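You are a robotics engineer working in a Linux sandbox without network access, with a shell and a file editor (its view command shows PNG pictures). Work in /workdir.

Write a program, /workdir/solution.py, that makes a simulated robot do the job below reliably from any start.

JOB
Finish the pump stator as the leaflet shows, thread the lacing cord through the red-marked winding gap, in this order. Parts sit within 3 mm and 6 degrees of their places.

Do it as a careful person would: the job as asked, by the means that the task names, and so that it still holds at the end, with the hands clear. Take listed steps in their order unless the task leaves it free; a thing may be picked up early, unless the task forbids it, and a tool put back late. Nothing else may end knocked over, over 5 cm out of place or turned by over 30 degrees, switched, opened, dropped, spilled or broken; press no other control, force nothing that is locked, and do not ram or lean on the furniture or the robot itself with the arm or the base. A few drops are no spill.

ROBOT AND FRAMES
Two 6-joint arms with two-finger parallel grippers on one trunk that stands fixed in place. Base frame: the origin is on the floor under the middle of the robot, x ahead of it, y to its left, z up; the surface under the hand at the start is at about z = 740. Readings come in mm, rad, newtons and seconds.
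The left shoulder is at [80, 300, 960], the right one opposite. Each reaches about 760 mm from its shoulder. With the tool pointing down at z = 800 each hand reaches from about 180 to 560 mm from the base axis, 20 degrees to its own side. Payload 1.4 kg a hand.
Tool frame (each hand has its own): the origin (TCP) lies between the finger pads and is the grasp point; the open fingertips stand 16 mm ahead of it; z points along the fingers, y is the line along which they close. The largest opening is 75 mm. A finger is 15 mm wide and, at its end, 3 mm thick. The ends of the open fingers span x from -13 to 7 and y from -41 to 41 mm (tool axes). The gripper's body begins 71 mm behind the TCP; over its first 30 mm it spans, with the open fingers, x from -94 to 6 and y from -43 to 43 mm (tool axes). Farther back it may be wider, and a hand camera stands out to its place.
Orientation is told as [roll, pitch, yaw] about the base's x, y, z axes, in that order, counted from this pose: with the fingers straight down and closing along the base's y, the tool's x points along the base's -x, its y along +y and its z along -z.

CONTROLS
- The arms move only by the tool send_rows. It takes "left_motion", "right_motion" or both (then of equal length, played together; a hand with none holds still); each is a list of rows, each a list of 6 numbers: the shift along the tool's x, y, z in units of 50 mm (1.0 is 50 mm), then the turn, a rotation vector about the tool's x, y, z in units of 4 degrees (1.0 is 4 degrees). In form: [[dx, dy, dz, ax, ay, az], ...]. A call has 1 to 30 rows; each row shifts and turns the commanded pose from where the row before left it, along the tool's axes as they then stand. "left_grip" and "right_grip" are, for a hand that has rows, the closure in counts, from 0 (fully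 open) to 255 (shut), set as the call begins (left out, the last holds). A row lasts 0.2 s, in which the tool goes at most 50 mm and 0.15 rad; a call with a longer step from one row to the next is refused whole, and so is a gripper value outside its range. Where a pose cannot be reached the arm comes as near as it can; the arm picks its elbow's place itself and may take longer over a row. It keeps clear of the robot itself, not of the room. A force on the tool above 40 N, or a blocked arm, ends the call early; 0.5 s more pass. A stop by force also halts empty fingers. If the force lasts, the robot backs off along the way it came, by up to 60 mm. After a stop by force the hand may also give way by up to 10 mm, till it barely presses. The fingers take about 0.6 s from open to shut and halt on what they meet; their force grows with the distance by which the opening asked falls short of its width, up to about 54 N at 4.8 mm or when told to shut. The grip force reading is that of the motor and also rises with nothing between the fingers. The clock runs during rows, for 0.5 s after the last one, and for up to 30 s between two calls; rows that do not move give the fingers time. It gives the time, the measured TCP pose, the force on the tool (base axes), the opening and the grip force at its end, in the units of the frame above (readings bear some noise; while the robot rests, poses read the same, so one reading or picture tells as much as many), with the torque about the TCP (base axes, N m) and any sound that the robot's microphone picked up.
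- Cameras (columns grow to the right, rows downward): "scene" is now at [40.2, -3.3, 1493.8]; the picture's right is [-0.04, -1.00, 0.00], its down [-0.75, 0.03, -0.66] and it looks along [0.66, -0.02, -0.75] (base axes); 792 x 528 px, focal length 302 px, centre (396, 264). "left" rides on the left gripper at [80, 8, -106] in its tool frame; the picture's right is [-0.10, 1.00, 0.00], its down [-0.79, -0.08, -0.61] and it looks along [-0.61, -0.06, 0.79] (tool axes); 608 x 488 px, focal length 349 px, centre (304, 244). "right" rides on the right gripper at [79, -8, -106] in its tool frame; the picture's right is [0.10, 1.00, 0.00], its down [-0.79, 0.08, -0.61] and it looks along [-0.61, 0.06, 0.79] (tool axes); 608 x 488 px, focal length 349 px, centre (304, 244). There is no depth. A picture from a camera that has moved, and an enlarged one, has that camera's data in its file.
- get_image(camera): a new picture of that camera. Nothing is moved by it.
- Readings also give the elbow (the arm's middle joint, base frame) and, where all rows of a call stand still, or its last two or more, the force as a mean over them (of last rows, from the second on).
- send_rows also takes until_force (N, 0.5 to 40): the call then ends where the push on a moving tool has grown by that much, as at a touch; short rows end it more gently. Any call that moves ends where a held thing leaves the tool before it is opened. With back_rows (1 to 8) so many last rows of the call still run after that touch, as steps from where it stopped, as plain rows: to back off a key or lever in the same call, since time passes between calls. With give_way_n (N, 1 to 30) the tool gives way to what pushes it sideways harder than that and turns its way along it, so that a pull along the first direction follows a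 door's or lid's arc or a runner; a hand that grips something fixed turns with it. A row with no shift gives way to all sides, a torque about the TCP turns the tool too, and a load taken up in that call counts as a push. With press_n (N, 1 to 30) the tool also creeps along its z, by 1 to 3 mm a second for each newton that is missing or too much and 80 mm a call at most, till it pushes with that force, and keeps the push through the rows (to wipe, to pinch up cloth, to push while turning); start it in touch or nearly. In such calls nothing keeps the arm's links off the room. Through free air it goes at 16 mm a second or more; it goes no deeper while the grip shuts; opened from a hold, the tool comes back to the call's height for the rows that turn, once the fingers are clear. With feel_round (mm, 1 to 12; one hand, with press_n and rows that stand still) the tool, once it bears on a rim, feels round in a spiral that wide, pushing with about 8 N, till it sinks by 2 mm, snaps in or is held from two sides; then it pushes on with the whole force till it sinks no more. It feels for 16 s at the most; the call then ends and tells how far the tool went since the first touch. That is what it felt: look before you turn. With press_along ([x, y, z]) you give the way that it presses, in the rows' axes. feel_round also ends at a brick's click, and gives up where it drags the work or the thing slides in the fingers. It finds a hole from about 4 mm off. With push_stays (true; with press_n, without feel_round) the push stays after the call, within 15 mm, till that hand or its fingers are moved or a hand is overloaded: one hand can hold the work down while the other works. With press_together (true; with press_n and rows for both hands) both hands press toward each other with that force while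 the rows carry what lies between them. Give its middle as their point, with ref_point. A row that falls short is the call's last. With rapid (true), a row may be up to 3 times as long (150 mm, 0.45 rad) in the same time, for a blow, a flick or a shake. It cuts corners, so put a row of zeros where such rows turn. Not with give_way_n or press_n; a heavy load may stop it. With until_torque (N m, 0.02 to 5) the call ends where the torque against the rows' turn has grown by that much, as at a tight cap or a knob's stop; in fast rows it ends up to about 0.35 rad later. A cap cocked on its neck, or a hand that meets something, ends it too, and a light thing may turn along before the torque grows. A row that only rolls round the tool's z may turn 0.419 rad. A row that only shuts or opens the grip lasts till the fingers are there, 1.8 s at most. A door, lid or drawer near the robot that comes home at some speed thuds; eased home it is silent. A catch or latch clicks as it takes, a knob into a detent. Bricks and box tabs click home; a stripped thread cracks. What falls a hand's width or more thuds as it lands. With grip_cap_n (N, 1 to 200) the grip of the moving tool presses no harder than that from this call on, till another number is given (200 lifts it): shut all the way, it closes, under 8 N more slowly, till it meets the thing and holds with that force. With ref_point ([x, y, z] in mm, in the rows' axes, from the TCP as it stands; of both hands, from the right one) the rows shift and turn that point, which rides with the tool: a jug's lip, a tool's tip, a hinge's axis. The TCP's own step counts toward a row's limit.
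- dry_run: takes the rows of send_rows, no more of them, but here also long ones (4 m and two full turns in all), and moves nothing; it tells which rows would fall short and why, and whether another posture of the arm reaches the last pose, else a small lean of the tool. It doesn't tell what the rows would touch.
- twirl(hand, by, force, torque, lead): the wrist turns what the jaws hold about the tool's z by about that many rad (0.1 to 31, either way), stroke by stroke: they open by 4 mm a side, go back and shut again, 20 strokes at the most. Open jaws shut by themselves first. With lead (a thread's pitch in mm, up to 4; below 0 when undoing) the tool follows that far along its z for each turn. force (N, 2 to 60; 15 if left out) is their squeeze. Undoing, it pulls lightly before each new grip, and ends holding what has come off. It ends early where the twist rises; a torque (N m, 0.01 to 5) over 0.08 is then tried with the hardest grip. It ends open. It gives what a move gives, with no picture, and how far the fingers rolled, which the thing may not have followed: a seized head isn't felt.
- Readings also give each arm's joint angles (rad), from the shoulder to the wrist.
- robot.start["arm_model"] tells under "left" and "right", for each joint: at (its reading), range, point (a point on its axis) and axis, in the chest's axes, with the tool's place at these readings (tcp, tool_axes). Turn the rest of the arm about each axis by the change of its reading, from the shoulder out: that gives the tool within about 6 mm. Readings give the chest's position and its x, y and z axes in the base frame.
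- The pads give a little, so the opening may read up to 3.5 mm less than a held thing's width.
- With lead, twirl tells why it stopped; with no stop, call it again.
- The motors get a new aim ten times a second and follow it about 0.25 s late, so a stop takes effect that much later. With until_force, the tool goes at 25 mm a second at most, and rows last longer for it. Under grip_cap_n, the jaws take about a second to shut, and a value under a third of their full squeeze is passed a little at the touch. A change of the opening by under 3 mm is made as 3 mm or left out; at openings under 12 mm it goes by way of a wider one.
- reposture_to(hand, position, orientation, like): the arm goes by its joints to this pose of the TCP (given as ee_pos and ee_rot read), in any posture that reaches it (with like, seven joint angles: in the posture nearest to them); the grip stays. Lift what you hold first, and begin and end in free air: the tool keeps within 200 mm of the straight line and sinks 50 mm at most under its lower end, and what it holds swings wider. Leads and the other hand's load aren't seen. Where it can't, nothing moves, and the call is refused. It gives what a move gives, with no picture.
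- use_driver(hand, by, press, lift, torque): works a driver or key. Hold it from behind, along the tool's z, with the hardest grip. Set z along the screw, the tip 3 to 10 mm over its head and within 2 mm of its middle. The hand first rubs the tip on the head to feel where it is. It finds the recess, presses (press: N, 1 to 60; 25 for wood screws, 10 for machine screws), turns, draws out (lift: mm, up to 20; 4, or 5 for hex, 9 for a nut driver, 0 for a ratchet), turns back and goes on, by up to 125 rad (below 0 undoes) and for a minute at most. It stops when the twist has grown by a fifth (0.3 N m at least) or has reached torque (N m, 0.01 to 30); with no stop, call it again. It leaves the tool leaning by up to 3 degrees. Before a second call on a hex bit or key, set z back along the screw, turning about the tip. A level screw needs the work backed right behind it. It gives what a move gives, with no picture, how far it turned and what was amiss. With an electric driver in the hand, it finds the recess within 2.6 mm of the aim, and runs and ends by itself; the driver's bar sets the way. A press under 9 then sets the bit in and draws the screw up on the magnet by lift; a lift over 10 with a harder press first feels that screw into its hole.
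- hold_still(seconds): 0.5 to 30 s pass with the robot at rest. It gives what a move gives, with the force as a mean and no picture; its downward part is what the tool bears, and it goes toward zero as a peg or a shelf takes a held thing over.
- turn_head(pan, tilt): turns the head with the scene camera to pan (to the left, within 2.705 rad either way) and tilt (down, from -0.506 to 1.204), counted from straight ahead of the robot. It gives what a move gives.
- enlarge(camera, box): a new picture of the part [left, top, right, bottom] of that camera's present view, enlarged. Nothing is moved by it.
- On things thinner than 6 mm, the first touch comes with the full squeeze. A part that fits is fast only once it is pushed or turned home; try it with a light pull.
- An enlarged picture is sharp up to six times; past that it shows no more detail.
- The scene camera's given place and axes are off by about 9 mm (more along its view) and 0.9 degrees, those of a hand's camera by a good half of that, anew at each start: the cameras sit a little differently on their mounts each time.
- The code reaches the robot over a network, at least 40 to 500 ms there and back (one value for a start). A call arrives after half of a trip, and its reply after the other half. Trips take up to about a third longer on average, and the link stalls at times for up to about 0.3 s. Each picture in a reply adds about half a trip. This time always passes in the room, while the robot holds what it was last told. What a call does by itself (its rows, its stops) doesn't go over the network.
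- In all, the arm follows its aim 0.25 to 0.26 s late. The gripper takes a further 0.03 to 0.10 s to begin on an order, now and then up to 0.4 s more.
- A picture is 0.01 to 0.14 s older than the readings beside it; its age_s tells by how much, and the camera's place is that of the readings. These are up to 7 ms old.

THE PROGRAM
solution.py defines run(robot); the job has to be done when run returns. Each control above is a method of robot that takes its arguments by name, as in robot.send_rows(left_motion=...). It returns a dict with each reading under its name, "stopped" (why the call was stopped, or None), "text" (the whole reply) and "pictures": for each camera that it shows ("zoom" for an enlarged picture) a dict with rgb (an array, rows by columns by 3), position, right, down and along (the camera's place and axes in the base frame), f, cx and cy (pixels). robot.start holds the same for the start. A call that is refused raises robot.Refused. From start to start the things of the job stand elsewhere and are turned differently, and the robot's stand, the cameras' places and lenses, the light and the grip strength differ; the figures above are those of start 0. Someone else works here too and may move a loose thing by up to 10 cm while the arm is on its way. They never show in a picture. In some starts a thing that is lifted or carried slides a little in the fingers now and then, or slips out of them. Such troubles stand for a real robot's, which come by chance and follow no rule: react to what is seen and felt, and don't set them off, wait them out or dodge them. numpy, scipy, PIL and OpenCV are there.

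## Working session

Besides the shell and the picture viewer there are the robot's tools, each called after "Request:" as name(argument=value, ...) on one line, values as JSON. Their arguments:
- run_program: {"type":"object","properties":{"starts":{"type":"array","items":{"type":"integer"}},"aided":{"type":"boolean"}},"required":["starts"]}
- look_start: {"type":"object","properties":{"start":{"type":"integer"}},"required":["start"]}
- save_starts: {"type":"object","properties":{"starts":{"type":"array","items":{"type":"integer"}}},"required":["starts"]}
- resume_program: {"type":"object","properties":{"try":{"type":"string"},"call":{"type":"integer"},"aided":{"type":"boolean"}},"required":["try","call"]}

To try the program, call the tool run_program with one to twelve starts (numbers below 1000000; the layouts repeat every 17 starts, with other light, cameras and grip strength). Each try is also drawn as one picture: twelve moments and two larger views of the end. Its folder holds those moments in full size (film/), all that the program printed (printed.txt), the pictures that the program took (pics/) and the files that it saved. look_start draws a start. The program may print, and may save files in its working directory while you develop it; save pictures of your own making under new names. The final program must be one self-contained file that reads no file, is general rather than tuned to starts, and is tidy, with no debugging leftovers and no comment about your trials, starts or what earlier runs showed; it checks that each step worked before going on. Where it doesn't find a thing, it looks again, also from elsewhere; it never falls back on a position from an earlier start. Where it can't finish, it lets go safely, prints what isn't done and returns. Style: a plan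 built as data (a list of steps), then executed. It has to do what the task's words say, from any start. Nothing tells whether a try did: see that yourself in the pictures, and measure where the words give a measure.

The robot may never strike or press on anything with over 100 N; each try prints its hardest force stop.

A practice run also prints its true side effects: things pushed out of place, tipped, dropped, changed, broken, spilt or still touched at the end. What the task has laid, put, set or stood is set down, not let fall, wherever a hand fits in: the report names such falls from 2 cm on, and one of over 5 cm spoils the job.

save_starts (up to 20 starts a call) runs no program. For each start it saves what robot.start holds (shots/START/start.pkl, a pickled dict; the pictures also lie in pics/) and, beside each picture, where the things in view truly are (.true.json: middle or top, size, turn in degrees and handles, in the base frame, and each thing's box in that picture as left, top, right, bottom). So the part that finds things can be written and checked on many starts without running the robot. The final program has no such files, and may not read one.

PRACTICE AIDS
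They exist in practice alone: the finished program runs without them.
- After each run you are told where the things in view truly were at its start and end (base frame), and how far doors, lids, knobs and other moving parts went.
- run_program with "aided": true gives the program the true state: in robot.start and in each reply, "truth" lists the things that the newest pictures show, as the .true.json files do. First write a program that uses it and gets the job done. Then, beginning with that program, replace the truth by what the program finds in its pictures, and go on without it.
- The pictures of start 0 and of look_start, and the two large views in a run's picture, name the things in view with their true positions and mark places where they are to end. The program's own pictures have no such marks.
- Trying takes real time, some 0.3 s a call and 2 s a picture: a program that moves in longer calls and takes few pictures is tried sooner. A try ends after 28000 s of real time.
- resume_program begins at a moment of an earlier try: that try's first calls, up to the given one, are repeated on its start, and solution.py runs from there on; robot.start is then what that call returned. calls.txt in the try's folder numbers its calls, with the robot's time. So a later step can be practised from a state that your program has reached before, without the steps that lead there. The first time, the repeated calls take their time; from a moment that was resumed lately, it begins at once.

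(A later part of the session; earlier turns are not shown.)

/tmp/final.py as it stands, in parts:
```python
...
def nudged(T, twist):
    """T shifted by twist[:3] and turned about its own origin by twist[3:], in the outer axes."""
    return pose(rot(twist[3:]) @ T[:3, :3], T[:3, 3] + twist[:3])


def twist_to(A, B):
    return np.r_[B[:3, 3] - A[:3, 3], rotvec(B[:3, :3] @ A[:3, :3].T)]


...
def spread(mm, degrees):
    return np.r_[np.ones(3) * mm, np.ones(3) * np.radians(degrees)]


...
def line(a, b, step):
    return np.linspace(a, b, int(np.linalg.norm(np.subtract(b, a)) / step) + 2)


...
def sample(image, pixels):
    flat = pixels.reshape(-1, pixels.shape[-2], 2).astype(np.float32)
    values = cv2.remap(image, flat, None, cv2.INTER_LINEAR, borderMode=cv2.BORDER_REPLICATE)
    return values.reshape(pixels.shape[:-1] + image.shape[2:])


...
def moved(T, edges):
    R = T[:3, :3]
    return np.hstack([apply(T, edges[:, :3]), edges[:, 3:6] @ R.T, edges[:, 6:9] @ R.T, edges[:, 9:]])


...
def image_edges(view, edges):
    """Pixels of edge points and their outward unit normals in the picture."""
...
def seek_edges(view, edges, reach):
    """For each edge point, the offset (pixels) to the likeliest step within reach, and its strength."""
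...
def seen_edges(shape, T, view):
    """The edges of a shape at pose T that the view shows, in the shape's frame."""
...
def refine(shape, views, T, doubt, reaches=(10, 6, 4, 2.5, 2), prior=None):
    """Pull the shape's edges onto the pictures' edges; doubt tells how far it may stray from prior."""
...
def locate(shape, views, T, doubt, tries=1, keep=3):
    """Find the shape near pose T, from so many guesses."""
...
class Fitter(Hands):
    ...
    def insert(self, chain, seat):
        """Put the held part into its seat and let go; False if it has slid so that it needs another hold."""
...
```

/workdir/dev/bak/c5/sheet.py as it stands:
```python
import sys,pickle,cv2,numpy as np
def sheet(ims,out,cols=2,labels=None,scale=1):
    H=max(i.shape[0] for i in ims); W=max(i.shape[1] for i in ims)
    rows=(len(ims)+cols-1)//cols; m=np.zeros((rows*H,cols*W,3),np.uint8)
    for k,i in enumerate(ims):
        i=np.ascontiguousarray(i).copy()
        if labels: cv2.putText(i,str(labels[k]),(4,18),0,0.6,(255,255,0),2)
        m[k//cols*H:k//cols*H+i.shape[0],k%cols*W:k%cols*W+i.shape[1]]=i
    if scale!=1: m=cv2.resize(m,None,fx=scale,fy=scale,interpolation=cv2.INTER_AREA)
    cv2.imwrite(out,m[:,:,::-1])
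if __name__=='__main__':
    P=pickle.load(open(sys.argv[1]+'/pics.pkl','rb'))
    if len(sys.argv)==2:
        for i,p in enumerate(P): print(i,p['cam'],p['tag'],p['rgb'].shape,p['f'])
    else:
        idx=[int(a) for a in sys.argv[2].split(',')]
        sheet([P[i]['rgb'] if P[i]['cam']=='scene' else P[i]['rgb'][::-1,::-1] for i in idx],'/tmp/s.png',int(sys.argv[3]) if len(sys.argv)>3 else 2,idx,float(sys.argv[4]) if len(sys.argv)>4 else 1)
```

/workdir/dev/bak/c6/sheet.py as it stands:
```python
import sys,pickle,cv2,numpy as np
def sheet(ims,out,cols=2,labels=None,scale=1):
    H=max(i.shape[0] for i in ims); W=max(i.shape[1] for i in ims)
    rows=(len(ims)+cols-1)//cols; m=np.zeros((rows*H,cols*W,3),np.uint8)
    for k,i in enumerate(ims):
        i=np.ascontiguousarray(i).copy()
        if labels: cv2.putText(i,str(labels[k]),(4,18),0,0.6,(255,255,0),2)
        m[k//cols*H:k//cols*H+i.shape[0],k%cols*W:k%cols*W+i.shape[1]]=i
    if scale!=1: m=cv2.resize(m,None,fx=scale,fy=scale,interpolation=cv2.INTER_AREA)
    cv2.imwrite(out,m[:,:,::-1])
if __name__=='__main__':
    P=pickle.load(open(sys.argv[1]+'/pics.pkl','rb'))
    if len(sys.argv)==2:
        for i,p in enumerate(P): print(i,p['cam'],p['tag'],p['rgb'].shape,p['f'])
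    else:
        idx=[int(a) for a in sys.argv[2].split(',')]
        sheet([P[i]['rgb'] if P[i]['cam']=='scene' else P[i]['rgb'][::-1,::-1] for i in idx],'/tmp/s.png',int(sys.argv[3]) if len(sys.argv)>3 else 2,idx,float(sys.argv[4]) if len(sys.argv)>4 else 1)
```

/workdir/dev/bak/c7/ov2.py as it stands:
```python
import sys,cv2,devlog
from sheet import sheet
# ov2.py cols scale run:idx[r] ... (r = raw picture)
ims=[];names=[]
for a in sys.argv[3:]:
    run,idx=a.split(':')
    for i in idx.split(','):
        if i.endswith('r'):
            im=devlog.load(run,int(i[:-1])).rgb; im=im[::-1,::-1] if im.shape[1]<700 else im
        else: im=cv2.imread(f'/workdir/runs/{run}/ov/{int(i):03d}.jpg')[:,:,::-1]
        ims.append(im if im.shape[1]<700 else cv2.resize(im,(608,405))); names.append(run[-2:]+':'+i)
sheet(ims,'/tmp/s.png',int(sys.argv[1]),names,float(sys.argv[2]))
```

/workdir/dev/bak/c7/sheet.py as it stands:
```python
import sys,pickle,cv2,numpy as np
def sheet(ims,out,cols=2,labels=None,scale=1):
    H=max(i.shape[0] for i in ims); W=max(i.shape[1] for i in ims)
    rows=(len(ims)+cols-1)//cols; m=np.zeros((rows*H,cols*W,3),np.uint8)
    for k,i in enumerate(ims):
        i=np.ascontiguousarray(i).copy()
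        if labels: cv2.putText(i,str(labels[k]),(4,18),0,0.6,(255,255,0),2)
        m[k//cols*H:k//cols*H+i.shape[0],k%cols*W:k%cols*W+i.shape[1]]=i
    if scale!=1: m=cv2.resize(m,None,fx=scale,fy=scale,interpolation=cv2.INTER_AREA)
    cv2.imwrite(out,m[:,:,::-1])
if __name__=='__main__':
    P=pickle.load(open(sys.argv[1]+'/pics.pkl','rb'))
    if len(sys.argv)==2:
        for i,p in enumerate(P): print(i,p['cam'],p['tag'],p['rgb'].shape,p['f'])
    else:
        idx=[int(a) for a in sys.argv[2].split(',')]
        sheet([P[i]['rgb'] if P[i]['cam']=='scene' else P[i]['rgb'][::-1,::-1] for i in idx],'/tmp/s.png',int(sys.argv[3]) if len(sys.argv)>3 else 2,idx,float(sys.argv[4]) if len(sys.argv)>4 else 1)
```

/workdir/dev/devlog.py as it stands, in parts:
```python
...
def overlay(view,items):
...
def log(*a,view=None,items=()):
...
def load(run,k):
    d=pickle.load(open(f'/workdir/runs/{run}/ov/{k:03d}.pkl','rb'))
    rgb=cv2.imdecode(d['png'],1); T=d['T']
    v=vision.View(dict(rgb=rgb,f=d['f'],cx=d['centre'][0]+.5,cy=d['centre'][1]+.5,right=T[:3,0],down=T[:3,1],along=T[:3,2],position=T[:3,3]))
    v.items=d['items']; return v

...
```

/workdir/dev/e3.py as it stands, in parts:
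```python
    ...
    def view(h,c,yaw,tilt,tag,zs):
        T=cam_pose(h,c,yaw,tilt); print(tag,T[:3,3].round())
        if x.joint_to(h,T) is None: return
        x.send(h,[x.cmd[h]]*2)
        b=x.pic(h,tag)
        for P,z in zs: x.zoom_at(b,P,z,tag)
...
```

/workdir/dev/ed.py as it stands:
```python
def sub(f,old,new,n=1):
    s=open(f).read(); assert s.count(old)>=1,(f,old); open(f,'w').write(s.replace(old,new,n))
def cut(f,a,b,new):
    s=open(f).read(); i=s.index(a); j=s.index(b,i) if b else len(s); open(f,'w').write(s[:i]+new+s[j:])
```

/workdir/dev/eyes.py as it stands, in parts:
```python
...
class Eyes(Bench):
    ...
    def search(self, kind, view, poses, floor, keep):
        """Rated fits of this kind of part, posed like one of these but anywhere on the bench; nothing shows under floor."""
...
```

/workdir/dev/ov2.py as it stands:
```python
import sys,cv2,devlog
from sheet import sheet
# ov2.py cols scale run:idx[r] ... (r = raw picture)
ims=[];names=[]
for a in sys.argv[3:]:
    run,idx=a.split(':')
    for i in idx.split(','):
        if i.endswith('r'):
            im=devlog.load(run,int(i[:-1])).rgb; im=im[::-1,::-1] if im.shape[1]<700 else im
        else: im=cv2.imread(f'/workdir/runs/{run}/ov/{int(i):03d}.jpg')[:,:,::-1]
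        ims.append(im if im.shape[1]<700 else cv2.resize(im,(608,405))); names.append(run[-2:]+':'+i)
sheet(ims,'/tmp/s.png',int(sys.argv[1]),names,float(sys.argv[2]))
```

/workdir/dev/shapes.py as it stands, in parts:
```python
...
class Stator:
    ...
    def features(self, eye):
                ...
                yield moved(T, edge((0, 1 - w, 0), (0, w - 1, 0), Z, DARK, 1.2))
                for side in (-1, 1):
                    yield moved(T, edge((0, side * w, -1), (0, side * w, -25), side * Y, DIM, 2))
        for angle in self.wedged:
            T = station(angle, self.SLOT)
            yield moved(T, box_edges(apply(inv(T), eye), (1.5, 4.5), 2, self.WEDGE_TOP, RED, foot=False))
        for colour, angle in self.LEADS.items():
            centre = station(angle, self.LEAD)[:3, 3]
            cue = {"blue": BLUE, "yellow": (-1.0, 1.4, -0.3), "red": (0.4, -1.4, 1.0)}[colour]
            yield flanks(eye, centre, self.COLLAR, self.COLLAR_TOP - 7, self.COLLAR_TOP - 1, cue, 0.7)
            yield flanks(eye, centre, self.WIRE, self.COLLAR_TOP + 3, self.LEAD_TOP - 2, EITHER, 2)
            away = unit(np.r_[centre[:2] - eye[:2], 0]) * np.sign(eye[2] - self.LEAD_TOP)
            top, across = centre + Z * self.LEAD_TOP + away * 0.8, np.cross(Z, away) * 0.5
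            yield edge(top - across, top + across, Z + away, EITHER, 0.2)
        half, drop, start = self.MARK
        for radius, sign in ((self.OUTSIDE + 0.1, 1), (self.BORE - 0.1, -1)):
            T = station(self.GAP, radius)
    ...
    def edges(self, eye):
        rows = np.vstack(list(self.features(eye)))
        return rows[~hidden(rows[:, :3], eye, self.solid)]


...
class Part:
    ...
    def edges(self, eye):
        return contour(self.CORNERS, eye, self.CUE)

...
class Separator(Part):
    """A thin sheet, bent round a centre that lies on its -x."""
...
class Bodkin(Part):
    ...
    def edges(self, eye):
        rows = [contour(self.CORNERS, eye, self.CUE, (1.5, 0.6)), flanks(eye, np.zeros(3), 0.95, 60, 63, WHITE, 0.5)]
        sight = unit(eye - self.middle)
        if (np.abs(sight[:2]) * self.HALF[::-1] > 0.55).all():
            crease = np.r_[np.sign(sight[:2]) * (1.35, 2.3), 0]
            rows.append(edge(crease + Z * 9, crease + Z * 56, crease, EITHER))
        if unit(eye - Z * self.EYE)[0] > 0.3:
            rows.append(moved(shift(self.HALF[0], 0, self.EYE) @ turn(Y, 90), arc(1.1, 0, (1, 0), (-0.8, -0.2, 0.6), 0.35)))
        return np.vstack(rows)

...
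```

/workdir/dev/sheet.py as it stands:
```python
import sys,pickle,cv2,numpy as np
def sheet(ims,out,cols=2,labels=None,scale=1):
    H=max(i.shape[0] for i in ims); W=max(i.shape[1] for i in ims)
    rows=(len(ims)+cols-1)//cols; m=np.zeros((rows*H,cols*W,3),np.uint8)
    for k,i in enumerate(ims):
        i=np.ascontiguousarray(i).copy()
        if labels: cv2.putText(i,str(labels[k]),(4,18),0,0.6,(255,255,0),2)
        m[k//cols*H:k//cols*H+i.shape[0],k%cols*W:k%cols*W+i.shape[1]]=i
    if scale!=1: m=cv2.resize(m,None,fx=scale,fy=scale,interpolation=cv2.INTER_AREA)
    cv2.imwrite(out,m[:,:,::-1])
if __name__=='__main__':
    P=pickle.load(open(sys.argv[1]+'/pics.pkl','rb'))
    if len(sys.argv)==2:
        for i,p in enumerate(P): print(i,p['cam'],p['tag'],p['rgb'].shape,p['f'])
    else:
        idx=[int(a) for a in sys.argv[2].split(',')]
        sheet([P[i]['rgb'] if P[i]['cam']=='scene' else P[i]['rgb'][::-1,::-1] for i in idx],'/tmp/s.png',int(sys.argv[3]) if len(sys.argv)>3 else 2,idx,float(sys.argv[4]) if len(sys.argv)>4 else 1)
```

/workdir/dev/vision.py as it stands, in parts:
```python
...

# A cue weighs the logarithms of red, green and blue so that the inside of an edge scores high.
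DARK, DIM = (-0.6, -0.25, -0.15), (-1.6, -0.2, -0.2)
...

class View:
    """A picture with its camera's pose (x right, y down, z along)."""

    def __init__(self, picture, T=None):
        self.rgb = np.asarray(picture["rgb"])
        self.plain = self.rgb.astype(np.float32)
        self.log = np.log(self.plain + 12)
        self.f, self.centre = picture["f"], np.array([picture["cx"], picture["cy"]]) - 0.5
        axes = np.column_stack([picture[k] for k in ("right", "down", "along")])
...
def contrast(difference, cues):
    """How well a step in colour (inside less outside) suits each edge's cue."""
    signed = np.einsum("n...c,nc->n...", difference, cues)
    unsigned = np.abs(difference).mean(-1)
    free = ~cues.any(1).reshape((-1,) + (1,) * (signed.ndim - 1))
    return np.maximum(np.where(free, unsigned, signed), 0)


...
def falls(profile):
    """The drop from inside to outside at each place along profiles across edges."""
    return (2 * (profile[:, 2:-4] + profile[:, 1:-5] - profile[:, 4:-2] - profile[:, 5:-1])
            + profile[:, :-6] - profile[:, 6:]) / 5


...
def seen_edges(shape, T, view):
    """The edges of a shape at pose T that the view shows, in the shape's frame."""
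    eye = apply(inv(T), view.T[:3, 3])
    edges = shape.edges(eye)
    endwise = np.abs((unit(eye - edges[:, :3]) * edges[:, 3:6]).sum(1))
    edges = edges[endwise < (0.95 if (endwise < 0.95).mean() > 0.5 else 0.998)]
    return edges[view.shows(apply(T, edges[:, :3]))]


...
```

```bash
cd /workdir/dev; awk '/===== 18/,/ pushed /' ../runs/028_start126/log.txt | grep -v " route \|CHECKP\|vantage\|  wide\|stator left" | tail -42 | cut -c7-140; ./py ov2.py 4 0.7 028_start126:378,379,383r,384r,388r,389r,393r,398r
```

```text
c668 t1416   lead 3.83 [ 0.51 -0.51 -1.15] lag [ 0.94  0.33 -1.21] [-1.49 -1.46  0.11] 
c669 t1417   lead 1.41 [ 0.38 -0.38 -0.1 ] lag [ 1.16  0.21 -0.85] [-1.72 -1.23  0.43] 
c670 t1419   lead 0.56 [ 0.44 -0.44  0.62] lag [ 1.75  0.38 -0.31] [-2.15 -1.61  0.5 ] 
c671 t1419 stator right 0.73 76 [ 1.29 -0.5   0.22  0.01 -0.03 -0.  ] [ov370]
c672 t1419 held lacing bodkin 0.56 22 [ 0.65 -0.01  0.12  0.   -0.59 -0.01] [ov372]
c672 t1419 watched 0.89 91 [ 0.78 -0.46  0.2  -0.25 -0.5  -0.72] [ov373]
c672 t1419 ENTRY True -7.00 [-0.75  0.75 -1.25] 
c672 t1419   lead 39.00 [ 0.72 -0.72  1.27] lag [ 1.75  0.38 -0.31] [-2.15 -1.61  0.5 ] 
c673 t1423   lead 31.67 [ 0.36 -0.36  1.2 ] lag [ 1.39  0.28 -0.1 ] [-2.07 -1.57  0.53] 
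c674 t1425   lead 24.54 [ 0.46 -0.46  0.79] lag [ 1.18  0.31 -0.26] [-2.7  -2.28  0.43] 
c675 t1427   lead 17.77 [ 0.51 -0.51 -0.13] lag [ 1.5   0.35 -0.89] [-2.94 -2.05  0.62] 
c676 t1428   lead 10.79 [ 0.51 -0.51  0.42] lag [ 1.6   0.24 -0.49] [-1.78 -1.92  0.56] 
c677 t1430   lead 5.37 [ 0.22 -0.22  1.65] lag [1.38 0.38 0.64] [-2.28 -2.12 -0.07] 
c678 t1431   lead 2.09 [ 0.31 -0.31 -1.14] lag [ 1.19 -0.21 -1.57] [-1.98 -1.57  0.77] 
c679 t1433   lead 0.39 [ 0.39 -0.39 -0.41] lag [ 1.49  0.03 -1.14] [-2.05 -2.07  0.53] 
c680 t1433 stator right 0.79 83 [ 0.17 -0.15  1.04  0.01 -0.01 -0.15] [ov374]
c681 t1433 held lacing bodkin 0.69 25 [ 0.12  0.04  0.08  0.01 -0.45  0.02] [ov376]
c681 t1433 watched 0.64 7 [-0.16  0.25 -0.08  0.03  0.04  0.19] [ov377]
c681 t1433 RELEASE ((12.575599471253009), ([-0.56,  0.56, -0.17])) 
c685 t1440 stator right 0.83 72 [-0.14 -0.15 -0.31  0.03 -0.06 -0.04] [ov379]
c685 t1440 SEATED 0.57 66 [   5.33    0.52   23.03   -0.47    1.06 -179.98] 
c685 t1440 examine left [ov380]
c685 t1440 examine right [ov381]
c685 t1440 TRUTH lbo a-135.7 r57.3 z1 t0 y-135 
c685 t1440 ===== 19 drawing the bodkin out of the gap cpu 263 MB 147 
c685 t1440 bore 34 [(20.0), (24.999999999999996)] 11.48 
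c688 t1459   settle [0.41 1.08 2.87] [ 1.68  1.04 -0.11] 
c689 t1460   settle [0.33 0.7  1.46] [ 0.15 -0.4  -1.13] 
c690 t1460 pinch [ov383]
c691 t1463 cord 2.20 
c691 t1463   lead 31.11 [-0.05  0.05  3.25] lag [1.22 2.1  4.34] [-0.4  -0.77 -0.68] 
c692 t1465   lead 25.06 [ 0.01 -0.01 -3.2 ] lag [-0.16  0.7  -0.6 ] [-1.59 -1.75  0.48] 
c693 t1466   lead 20.86 [-0.01  0.01 -2.55] lag [-0.28  0.57 -1.17] [-0.49 -1.16  0.83] 
c694 t1468   lead 17.01 [-0.06  0.06 -1.6 ] lag [-0.23  0.73 -1.24] [-2.4  -2.91  0.83] 
c695 t1469   lead 13.52 [ 0.05 -0.05 -1.56] lag [ 0.22  1.01 -1.83] [-2.29 -2.45  0.41] 
c696 t1471   lead 8.82 [-0.01  0.01 -0.97] lag [-0.31  0.56 -1.83] [-1.37 -1.44  0.26] 
c697 t1472   lead 5.10 [ 0.23 -0.23 -1.09] lag [ 0.14  0.5  -2.34] [-1.89 -2.27  1.  ] 
c698 t1474   lead 2.62 [-0.14  0.14 -1.63] lag [-0.1   0.85 -3.32] [-3.11 -3.44  1.34] 
c699 t1476   lead 1.46 [ 0.15 -0.15 -0.3 ] lag [ 1.07  1.55 -2.67] [-4.06 -4.24  2.27] 
c700 t1477   lead 1.57 [ 0.26 -0.26 -0.39] lag [ 2.31  2.46 -3.01] [-3.44 -3.05  1.59] 
c701 t1479   lead 1.32 [-0.02  0.02 -0.21] lag [ 3.07  3.52 -3.09] [-5.43 -5.55  3.63] 
c702 t1479 pushed [ov384]
```

View /tmp/s.png

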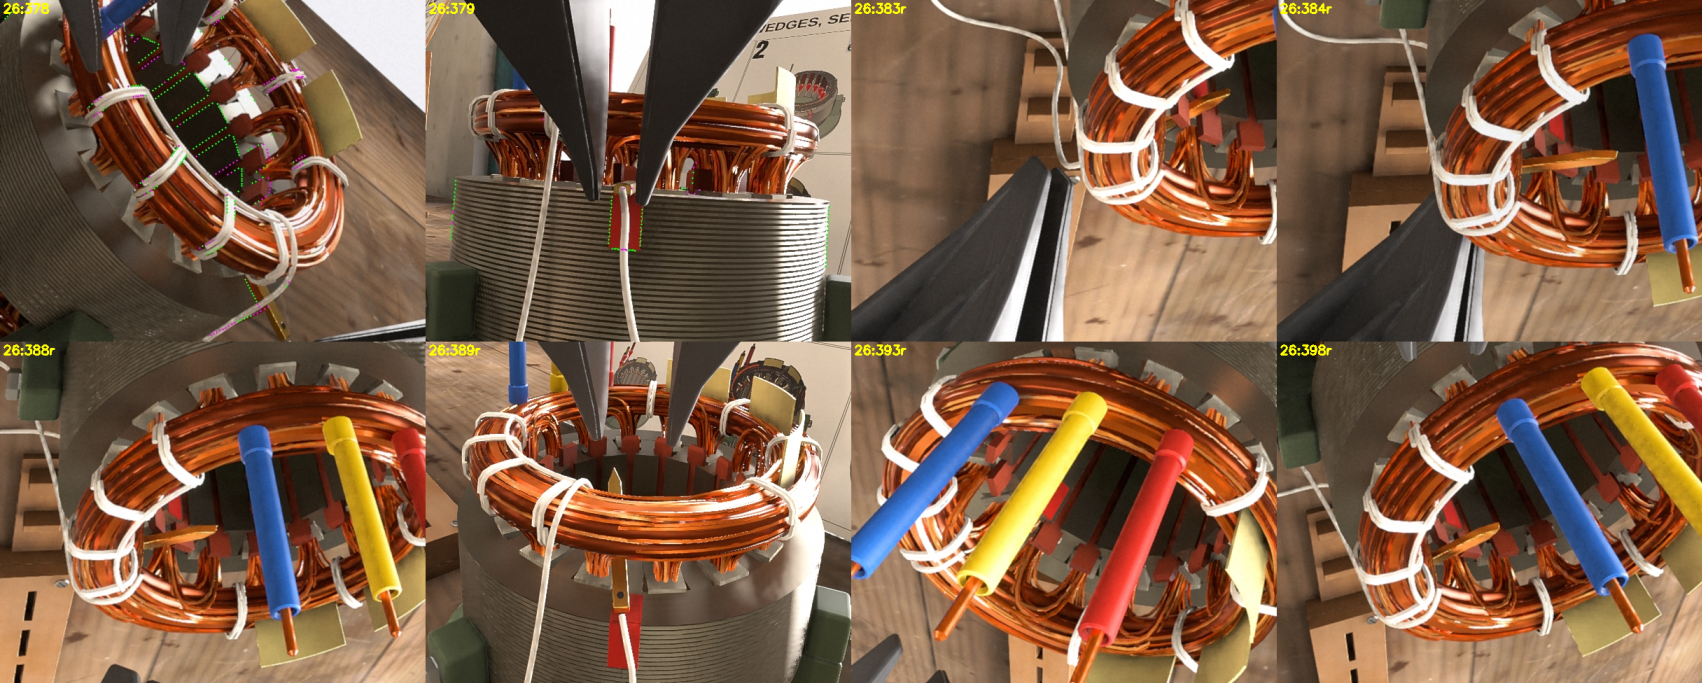

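```bash
cd /workdir/dev; cat > /tmp/sepcol.py <<'E'
import sys,pickle,numpy as np,cv2
sys.path.insert(0,'/workdir/dev')
import devlog; from shapes import *
rows=pickle.load(open('/tmp/seprows.pkl','rb'))
rng=np.random.default_rng(0)
good=[r for r in rows if r[3]>0.8 and r[4]>40]
ins=[];outs=[];meta=[]
for r in good:
    v=devlog.load(r[0],r[1]); T=v.items[0][1]; s=Separator(T)
    e=moved(T,seen_edges(s,T,v))
    if len(e)<10: continue
    px,n,_=image_edges(v,e); off,st=seek_edges(v,e,2.5)
    ok=(st>0.2)&(np.abs(off)<1.2)
    if ok.sum()<10: continue
    a=sample(v.plain,(px-n*3.5)[ok][None])[0]; b=sample(v.plain,(px+n*4)[ok][None])[0]
    ins.append(a); outs.append(b); meta.append(r)
pickle.dump((ins,outs,meta),open('/tmp/sepcol.pkl','wb'))
im=np.full((520,1040,3),255,np.uint8)
for k,data in enumerate((ins,outs)):
    c=np.vstack(data); L=np.log(c+12)
    for col,l in zip(c[::3],L[::3]):
        x,y=int(520*k+200+(l[0]-l[1])*250),int(400-(l[1]-l[2])*300)
        cv2.circle(im,(x,y),1,tuple(int(min(t,235)) for t in col[::-1]),-1)
    for g in np.arange(-0.75,1.3,0.25):
        cv2.line(im,(int(520*k+200+g*250),0),(int(520*k+200+g*250),520),(0,0,0) if g==0 else (200,200,200),1)
        cv2.line(im,(520*k,int(400-g*300)),(520*k+519,int(400-g*300)),(0,0,0) if g==0 else (200,200,200),1)
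cv2.imwrite('/tmp/s.png',im)
by={}
for a,r in zip(ins,meta):
    L=np.log(a+12); by.setdefault(r[0],[]).append([np.median(L[:,0]-L[:,1]),np.median(L[:,1]-L[:,2]),np.median(a[:,1])])
for k,x in by.items():
    x=np.array(x); print(k,len(x),'r-g',np.percentile(x[:,0],[0,50,100]).round(2),'g-b',np.percentile(x[:,1],[0,50,100]).round(2),'g',np.percentile(x[:,2],[0,100]).round())
v=devlog.load('028_start132',190); T=v.items[0][1]; print(v.rgb[244-20:244+40:10,304-20:304+30:10].reshape(-1,3)[::2].tolist())
E
./py /tmp/sepcol.py
```

```text
023_start27 27 r-g [0.11 0.16 0.23] g-b [0.37 0.47 0.53] g [ 78. 174.]
024_start41 10 r-g [0.07 0.08 0.16] g-b [0.42 0.45 0.52] g [129. 206.]
024_start42 25 r-g [0.   0.15 0.22] g-b [0.15 0.48 0.56] g [ 97. 254.]
024_start45 26 r-g [0.03 0.16 0.24] g-b [0.33 0.51 0.6 ] g [ 90. 245.]
024_start50 8 r-g [0.01 0.15 0.17] g-b [0.32 0.5  0.54] g [ 98. 219.]
025_start51 31 r-g [0.11 0.17 0.21] g-b [0.39 0.51 0.56] g [ 86. 176.]
025_start52 50 r-g [-0.01  0.18  0.25] g-b [0.21 0.53 0.6 ] g [ 87. 253.]
025_start54 30 r-g [0.   0.13 0.28] g-b [0.25 0.49 0.59] g [ 72. 252.]
025_start55 30 r-g [0.02 0.18 0.23] g-b [0.26 0.5  0.53] g [ 83. 249.]
025_start57 22 r-g [0.02 0.14 0.18] g-b [0.33 0.52 0.54] g [ 77. 222.]
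025_start58 26 r-g [0.05 0.17 0.2 ] g-b [0.4  0.54 0.56] g [104. 239.]
025_start67 27 r-g [0.01 0.19 0.23] g-b [0.39 0.56 0.61] g [105. 250.]
028_start124 24 r-g [0.02 0.16 0.18] g-b [0.38 0.53 0.6 ] g [ 92. 241.]
028_start126 30 r-g [0.15 0.17 0.2 ] g-b [0.48 0.52 0.55] g [ 94. 173.]
028_start128 38 r-g [0.03 0.18 0.22] g-b [0.26 0.48 0.52] g [ 58. 216.]
028_start129 30 r-g [0.   0.15 0.23] g-b [0.3  0.5  0.55] g [ 71. 255.]
028_start130 24 r-g [0.12 0.19 0.23] g-b [0.44 0.56 0.59] g [ 89. 180.]
028_start131 29 r-g [0.05 0.15 0.18] g-b [0.37 0.5  0.55] g [ 65. 239.]
028_start132 13 r-g [0.02 0.1  0.12] g-b [0.27 0.43 0.45] g [ 84. 198.]
028_start133 45 r-g [0.09 0.17 0.19] g-b [0.37 0.55 0.59] g [ 67. 226.]
028_start134 19 r-g [0.03 0.13 0.3 ] g-b [0.22 0.46 0.58] g [ 90. 242.]
028_start135 15 r-g [0.   0.14 0.21] g-b [0.22 0.52 0.57] g [109. 255.]
[[180, 138, 89], [248, 253, 247], [248, 253, 255], [140, 126, 80], [248, 254, 255], [177, 132, 81], [246, 252, 253], [246, 251, 253], [247, 251, 227], [247, 252, 255], [55, 40, 8], [248, 253, 255], [248, 250, 201], [248, 252, 254], [250, 255, 252]]
```

View /tmp/s.png

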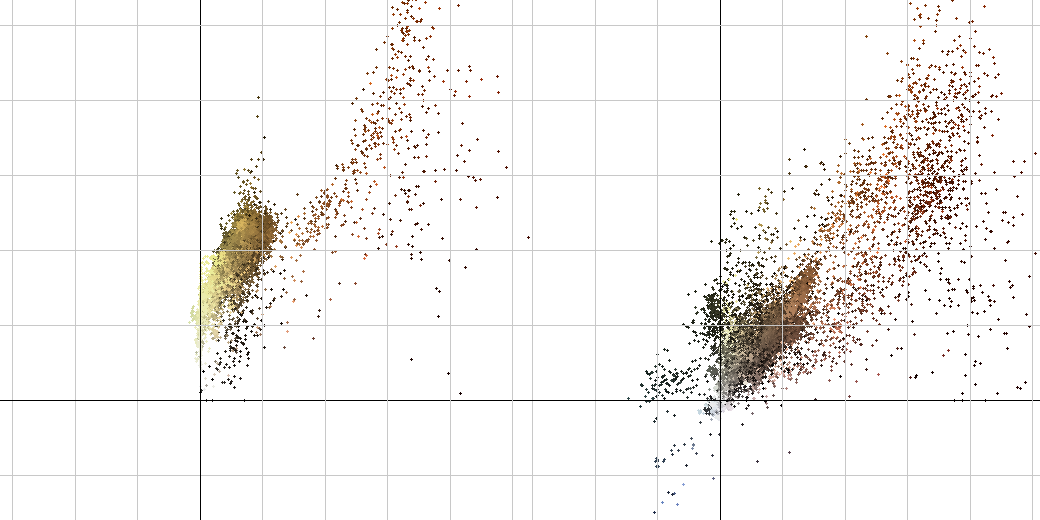

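```bash
cd /workdir/dev; cat > /tmp/rel.py <<'E'
import glob,re,numpy as np
D={}
for f in sorted(glob.glob('/workdir/runs/02[3-8]*/log.txt')):
    for l in open(f):
        if '=====' in l: step=int(l.split()[4])
        if ' chain ' in l: cl=float(l.split()[-1]); h=re.findall(r"'(\w)\w+', (\d+)",l)[-1]
        m=re.search(r'RELEASE \(\((\S+)\), \(\[(.*)\]',l)
        if m:
            k='w' if step<11 else 'p' if step<14 else 'l' if step<17 else 'g'
            D.setdefault(k,[]).append((round(float(m[1]),1),cl,round(float(np.linalg.norm([float(x) for x in m[2].split(',')])),1),step))
for k,v in D.items():
    a=np.array(v); print(k,len(v),'lift',np.percentile(a[:,0],[0,10,50,90,100]),'over',np.percentile(a[:,0]-a[:,1],[0,10,50,90,100]).round(1),'miss',np.percentile(a[:,2],[50,90,100]), sorted(v)[-9:])
E
./py /tmp/rel.py; grep -n "\.log\b\|edges\[:, 9:\]\|CUE\|12))" vision.py shapes.py eyes.py hands.py grips.py body.py | cut -c1-150
```

```text
vision.py:17:        self.log = np.log(self.plain + 12)
vision.py:85:    return np.hstack([apply(T, edges[:, :3]), edges[:, 3:6] @ R.T, edges[:, 6:9] @ R.T, edges[:, 9:]])
vision.py:159:    steps = contrast(falls(np.log(profile + 12)), edges[:, 9:])
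vision.py:236:        view.blurred[blur] = cv2.GaussianBlur(view.log, (0, 0), blur * 0.7)
vision.py:241:    suits = saturated(contrast(sample(smooth, spots - across) - sample(smooth, spots + across), edges[:, 9:]))
vision.py:273:    smooth = cv2.GaussianBlur(view.log @ np.float32(cue), (0, 0), 1.5)
shapes.py:128:    return np.vstack(rows) if rows else np.zeros((0, 12))
shapes.py:160:        return contour(self.CORNERS, eye, self.CUE)
shapes.py:183:    NAME, CUE, HALF, LENGTH = "slot wedge", (1.0, -1.4, 0), (1.5, 4.5), 62.0
shapes.py:195:        return contour(self.CORNERS, eye, self.CUE, (1.5, 0.3))
shapes.py:205:    NAME, CUE, COLOUR = "blue sleeve", BLUE, "blue"
shapes.py:209:    NAME, CUE, COLOUR, SURE = "yellow sleeve", YELLOW, "yellow", 0.36
shapes.py:213:    NAME, CUE, COLOUR, SURE = "red sleeve", RED, "red", 0.55
shapes.py:219:    NAME, CUE, HALF, LENGTH = "phase separator", (-1.0, 2.0, -1.0), (0.5, 17.0), 28.0
shapes.py:240:        return outline(self.pieces, eye, self.CUE)
shapes.py:250:    NAME, CUE, HALF, LENGTH, CORD = "lacing bodkin", YELLOW, (1.5, 2.5), 58.0, 270.0
shapes.py:272:        rows = [contour(self.CORNERS, eye, self.CUE, (1.5, 0.6)), flanks(eye, np.zeros(3), 0.95, 60, 63, WHITE, 0.5)]
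shapes.py:284:        tail, point = (sample(view.log, view.project(apply(T, self.middle + fan * way))[0])[..., 2].mean(1).max() for way in (1, -1))
eyes.py:123:        copper = sample(view.log, view.project(grid)[0]) @ np.float32(COPPER)
eyes.py:159:        shape, slopes, guesses = kind(HERE), slopes_of(view, kind.CUE), []
eyes.py:166:            edges = edges[(edges[:, 2] > floor - 0.5) & (edges[:, 9:] == kind.CUE).all(1)]
grips.py:115:                colour = np.log(sample(view.plain, view.project(face)[0]) + 6)Traceback (most recent call last):
  File "/tmp/rel.py", line 6, in <module>
    if ' chain ' in l: cl=float(l.split()[-1]); h=re.findall(r"'(\w)\w+', (\d+)",l)[-1]
                          ~~~~~^^^^^^^^^^^^^^^
ValueError: could not convert string to float: 'self.plan_for(seat)'
```

```bash
cd /workdir/dev; sed -i "s/if ' chain ' in l:/if re.search(r't\\\\d+ chain ',l):/" /tmp/rel.py; ./py /tmp/rel.py
./py - <<'E'
from ed import *
cut('vision.py','# A cue weighs','class View:','''# A cue weighs a pixel's four shades so that the inside of an edge scores high.
DARK, DIM = (-0.6, -0.25, -0.15, 0), (-1.6, -0.2, -0.2, 0)
RED, BLUE, YELLOW = (1.3, -1.3, 0, 0), (-0.8, 0, 0.8, 0), (0, 1.0, -1.0, 0)
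COPPER, WHITE, STRAW, EITHER = (0.8, 0, -0.8, 0), (-0.6, 0, 0.8, 0), (0, 0, 0, 1.0), (0, 0, 0, 0)


def shades(rgb):
    """The logarithms of red, green and blue, and the likeness to pale yellow paper, which the sun may bleach to white."""
    log = np.log(rgb + 12)
    warm, yellow = log[..., 0] - log[..., 1], log[..., 1] - log[..., 2]
    straw = np.maximum(yellow - np.abs(warm - 0.05) - 1.5 * np.maximum(warm - 0.3, 0) - 0.05, 0)
    glare = np.clip((rgb[..., :2].min(-1) - 215) / 30, 0, 1)
    return np.concatenate([log, (1.5 * straw + 0.25 * glare)[..., None]], -1)


''')
sub('vision.py','self.log = np.log(self.plain + 12)','self.shades = shades(self.plain)')
sub('vision.py','falls(np.log(profile + 12))','falls(shades(profile))')
sub('vision.py','cv2.GaussianBlur(view.log, ','cv2.GaussianBlur(view.shades, ')
sub('vision.py','view.log @ np','view.shades @ np')
sub('vision.py','unsigned = np.abs(difference).mean(-1)','unsigned = np.abs(difference[..., :3]).mean(-1)')
sub('vision.py','''    edges = edges[endwise < (0.95 if (endwise < 0.95).mean() > 0.5 else 0.998)]''','''    edges = edges[endwise < (0.95 if 2 * (endwise < 0.95).sum() > len(edges) else 0.998)]''')
sub('shapes.py','np.zeros((0, 12))','np.zeros((0, 13))')
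sub('shapes.py','(1.0, -1.4, 0)','(1.0, -1.4, 0, 0)')
sub('shapes.py','"phase separator", (-1.0, 2.0, -1.0),','"phase separator", STRAW,')
sub('shapes.py','(-1.0, 1.4, -0.3), "red": (0.4, -1.4, 1.0)}','(-1.0, 1.4, -0.3, 0), "red": (0.4, -1.4, 1.0, 0)}')
sub('shapes.py','(-0.8, -0.2, 0.6)','(-0.8, -0.2, 0.6, 0)')
sub('shapes.py','sample(view.log,','sample(view.shades,')
sub('eyes.py','sample(view.log,','sample(view.shades,')
E
sed -i 's/    log = np.log(rgb + 12)/    levels = np.log(rgb + 12)/; s/warm, yellow = log\[..., 0\] - log\[..., 1\], log\[..., 1\] - log\[..., 2\]/warm, yellow = levels[..., 0] - levels[..., 1], levels[..., 1] - levels[..., 2]/; s/np.concatenate(\[log, (1.5/np.concatenate([levels, (1.5/' vision.py
cat > /tmp/straw.py <<'E'
import sys; sys.path.insert(0,'/workdir/dev')
import devlog; from shapes import *; from sheet import sheet
ims=[];names=[]
for a in sys.argv[1:]:
    run,ks=a.split(':')
    for k in ks.split(','):
        v=devlog.load(run,int(k)); s=np.clip(cv2.GaussianBlur(v.shades[...,3],(0,0),1)*400,0,255).astype(np.uint8)
        ims+= [v.rgb[::-1,::-1],np.dstack([s]*3)[::-1,::-1]]; names+=[run[-3:]+':'+k,'']
sheet(ims,'/tmp/s.png',6,names,0.46)
E
./py /tmp/straw.py 028_start132:190,191 028_start133:225,371,376,213 028_start126:389,378,393
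```

```text
p 60 lift [-1.  -0.1  0.7  6.   8.6] over [-1.6 -0.1  0.6  5.8  8.6] miss [1.1 2.7 3. ] [(5.8, 0.0, 2.6, 11), (5.8, 0.0, 2.7, 11), (6.0, 0.0, 2.4, 11), (6.0, 0.0, 2.4, 11), (6.0, 0.0, 3.0, 11), (6.2, 0.0, 2.9, 11), (6.8, 6.0, 0.7, 11), (7.4, 9.0, 1.1, 11), (8.6, 0.0, 0.7, 12)]
l 66 lift [0.3 1.7 3.1 4.1 4.7] over [-2.7 -1.3  0.1  1.1  1.7] miss [0.8 1.2 1.6] [(4.0, 3.0, 0.9, 15), (4.0, 3.0, 1.0, 15), (4.2, 3.0, 1.0, 16), (4.3, 3.0, 0.4, 16), (4.3, 3.0, 0.8, 16), (4.3, 3.0, 1.4, 14), (4.5, 3.0, 1.0, 14), (4.6, 3.0, 0.9, 14), (4.7, 3.0, 0.0, 14)]
w 127 lift [28.8  30.9  33.3  35.14 48.  ] over [-2.1 -0.7  0.3  1.  12. ] miss [1.3 3.1 5.7] [(36.0, 36.0, 1.4, 5), (36.2, 36.0, 1.7, 5), (36.4, 36.0, 0.3, 5), (36.4, 36.0, 0.5, 8), (36.5, 36.0, 1.0, 6), (36.7, 36.0, 0.1, 9), (36.7, 36.0, 0.3, 5), (36.8, 36.0, 1.4, 6), (48.0, 36.0, 0.5, 7)]
g 28 lift [ 2.2  10.31 12.55 18.19 30.6 ] over [-1.9 -1.5 -0.   0.7  1.8] miss [0.85 1.46 2.1 ] [(15.0, 15.0, 1.4, 18), (15.7, 15.0, 1.1, 18), (17.6, 18.0, 0.8, 18), (17.7, 18.0, 0.5, 18), (18.1, 18.0, 0.7, 18), (18.1, 18.0, 0.9, 18), (18.4, 18.0, 1.2, 18), (18.6, 18.0, 0.9, 18), (30.6, 30.0, 0.6, 99)]
```

View /tmp/s.png

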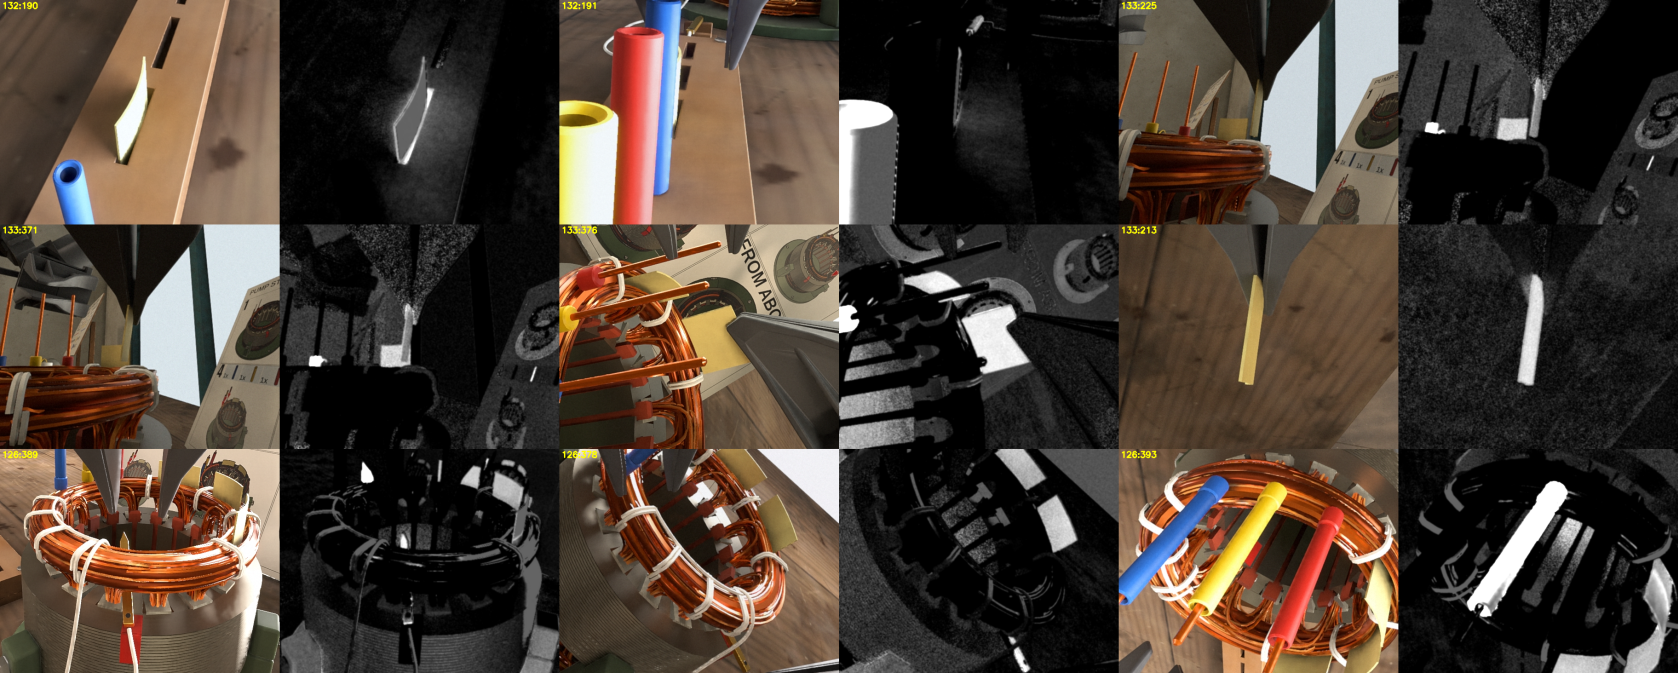

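```bash
cd /workdir/dev; cat > /tmp/septest.py <<'E'
import sys,glob,re,pickle,numpy as np
sys.path.insert(0,'/workdir/dev')
import devlog,vision,shapes; from shapes import *
def variant(k,cap,gl):
    def shades(rgb):
        levels=np.log(rgb+12); warm,yellow=levels[...,0]-levels[...,1],levels[...,1]-levels[...,2]
        straw=np.clip(yellow-np.abs(warm-0.05)-1.5*np.maximum(warm-0.3,0)-0.05,0,cap)
        glare=np.clip((rgb[...,:2].min(-1)-215)/30,0,1)
        return np.concatenate([levels,(k*straw+gl*glare)[...,None]],-1)
    return shades
V={'old':((-1.0,2.0,-1.0,0),variant(1.5,9,0.25)),'new':(STRAW,variant(1.5,9,0.25)),'cap':(STRAW,variant(1.5,0.33,0.25)),'capg':(STRAW,variant(1.5,0.33,0.45))}
first=[]
for f in sorted(glob.glob('/workdir/runs/02[3-8]*/log.txt')):
    run=f.split('/')[-2]; want=False
    for l in open(f):
        if '=====' in l: want=11<=int(l.split()[4])<=13
        m=re.search(r'look \w+ phase separator ([\d.]+) (\d+) \[(.*?)\].*\[ov(\d+)\]',l)
        if m and want: want=False; first.append((run,int(m[4]),float(m[1]),np.array(m[3].split(),float)))
res={k:[] for k in V}
for run,k,share,tw in first:
    out=[]
    for name,(cue,sh) in V.items():
        vision.shades=sh; Separator.CUE=cue
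        v=devlog.load(run,k); T=v.items[0][1]; tw_=np.r_[tw[:3],np.radians(tw[3:])]; prior=nudged(T,-tw_)
        top=prior[2,3]+8; v.screens=[lambda p:(p[:,2]<top)]
        fit=locate(Separator(T),[v],prior,np.diag(np.r_[7,7,2.5,np.radians([2,2,2])]**2),8)
        res[name].append((fit.share,np.linalg.norm(twist_to(T,fit.T)[:3]))); out.append(res[name][-1])
    if min(o[0] for o in out)<0.62 or max(o[1] for o in out)>4: print(run,k,share,np.round(out,2).tolist())
for k,r in res.items(): r=np.array(r); print(k,len(r),np.percentile(r[:,0],[0,5,25,50]).round(2),np.percentile(r[:,1],[50,90,100]).round(1))
rows=pickle.load(open('/tmp/seprows.pkl','rb'))
for kind in('held','watched','examine'):
    sel=[r for r in rows if r[2]==kind and not(r[0]=='028_start132' and r[5]==13)][::4]
    for name,(cue,sh) in V.items():
        vision.shades=sh; Separator.CUE=cue; out=[]
        for r in sel:
            v=devlog.load(r[0],r[1]); T=v.items[0][1]
            fit=refine(Separator(T),[v],T,spread(0.7,1.2),(8,5,3,2)); out.append((fit.count,np.linalg.norm(twist_to(T,fit.T)[:3])))
        o=np.array(out); print(kind,name,len(o),'count',np.percentile(o[:,0],[5,10,25,50]).round(0),'mean',o[:,0].mean().round(1),'moved',np.percentile(o[:,1],[50,90,98]).round(2))
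E
time ./py /tmp/septest.py
```

```text
024_start50 530 0.21 [[0.13, 4.06], [0.11, 5.55], [0.0, 16.94], [0.0, 16.94]]
028_start131 120 0.62 [[0.62, 0.0], [0.84, 0.07], [0.83, 0.09], [0.83, 0.09]]
028_start131 154 0.47 [[0.47, 0.01], [0.61, 0.06], [0.6, 0.05], [0.6, 0.05]]
028_start132 190 0.53 [[0.52, 0.01], [0.96, 12.52], [0.96, 12.51], [0.97, 12.53]]
old 63 [0.13 0.63 0.88 0.92] [0.  0.  4.1]
new 63 [0.11 0.83 0.93 0.97] [ 0.1  1.3 12.5]
cap 63 [0.   0.82 0.93 0.96] [ 0.1  1.4 16.9]
capg 63 [0.   0.83 0.95 0.97] [ 0.2  1.4 16.9]
held old 137 count [33. 40. 52. 65.] mean 67.1 moved [0.09 0.31 0.71]
held new 137 count [22. 39. 60. 79.] mean 74.3 moved [0.14 0.48 0.71]
held cap 137 count [21. 39. 58. 79.] mean 74.3 moved [0.14 0.52 0.69]
held capg 137 count [25. 39. 60. 81.] mean 75.5 moved [0.16 0.61 0.83]
watched old 106 count [ 66.  76.  89. 114.] mean 106.6 moved [0.09 0.29 0.72]
watched new 106 count [ 54.  60.  79. 114.] mean 104.1 moved [0.09 0.29 0.76]
watched cap 106 count [ 52.  60.  78. 114.] mean 102.3 moved [0.09 0.29 0.76]
watched capg 106 count [ 52.  60.  78. 114.] mean 102.6 moved [0.1  0.45 0.76]
examine old 41 count [45. 49. 69. 90.] mean 82.2 moved [0.2  0.53 0.72]
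examine new 41 count [ 6. 50. 68. 83.] mean 77.4 moved [0.22 0.79 1.16]
examine cap 41 count [ 6. 48. 65. 80.] mean 76.1 moved [0.24 0.8  1.16]
examine capg 41 count [ 6. 47. 65. 80.] mean 75.9 moved [0.26 0.8  1.17]
real	1m48.876s
user	1m47.770s
sys	0m1.892s
```

```bash
cd /workdir/dev; cat > /tmp/septest2.py <<'E'
import sys,pickle,numpy as np
sys.path.insert(0,'/workdir/dev')
import devlog,vision; from shapes import *; from sheet import sheet
rows=pickle.load(open('/tmp/seprows.pkl','rb')); out=[]
for r in [r for r in rows if r[2]!='look' and not(r[0] in('028_start132','028_start133') and r[5]>=12)][1::3]:
    v=devlog.load(r[0],r[1]); T=v.items[0][1]; c=[]
    for cue in ((-1.0,2.0,-1.0,0),STRAW):
        Separator.CUE=cue; c.append(refine(Separator(T),[v],T,spread(0.7,1.2),(8,5,3,2)))
    out.append((c[1].count/(c[0].count+10),r,c))
out.sort(key=lambda o:o[0]); ims=[];names=[];seen=set()
for q,r,c in out:
    if (r[0],r[2],r[5]) in seen: continue
    seen.add((r[0],r[2],r[5])); v=devlog.load(r[0],r[1]); ims.append(devlog.overlay(v,[(Separator(HERE),c[1].T)])); names.append(f'{r[0][-3:]}:{r[1]} {r[2]} {c[0].count}>{c[1].count}')
    if len(ims)==12: break
sheet(ims,'/tmp/s.png',4,names,0.62)
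E
./py /tmp/septest2.py
```

```text
(no output)
```

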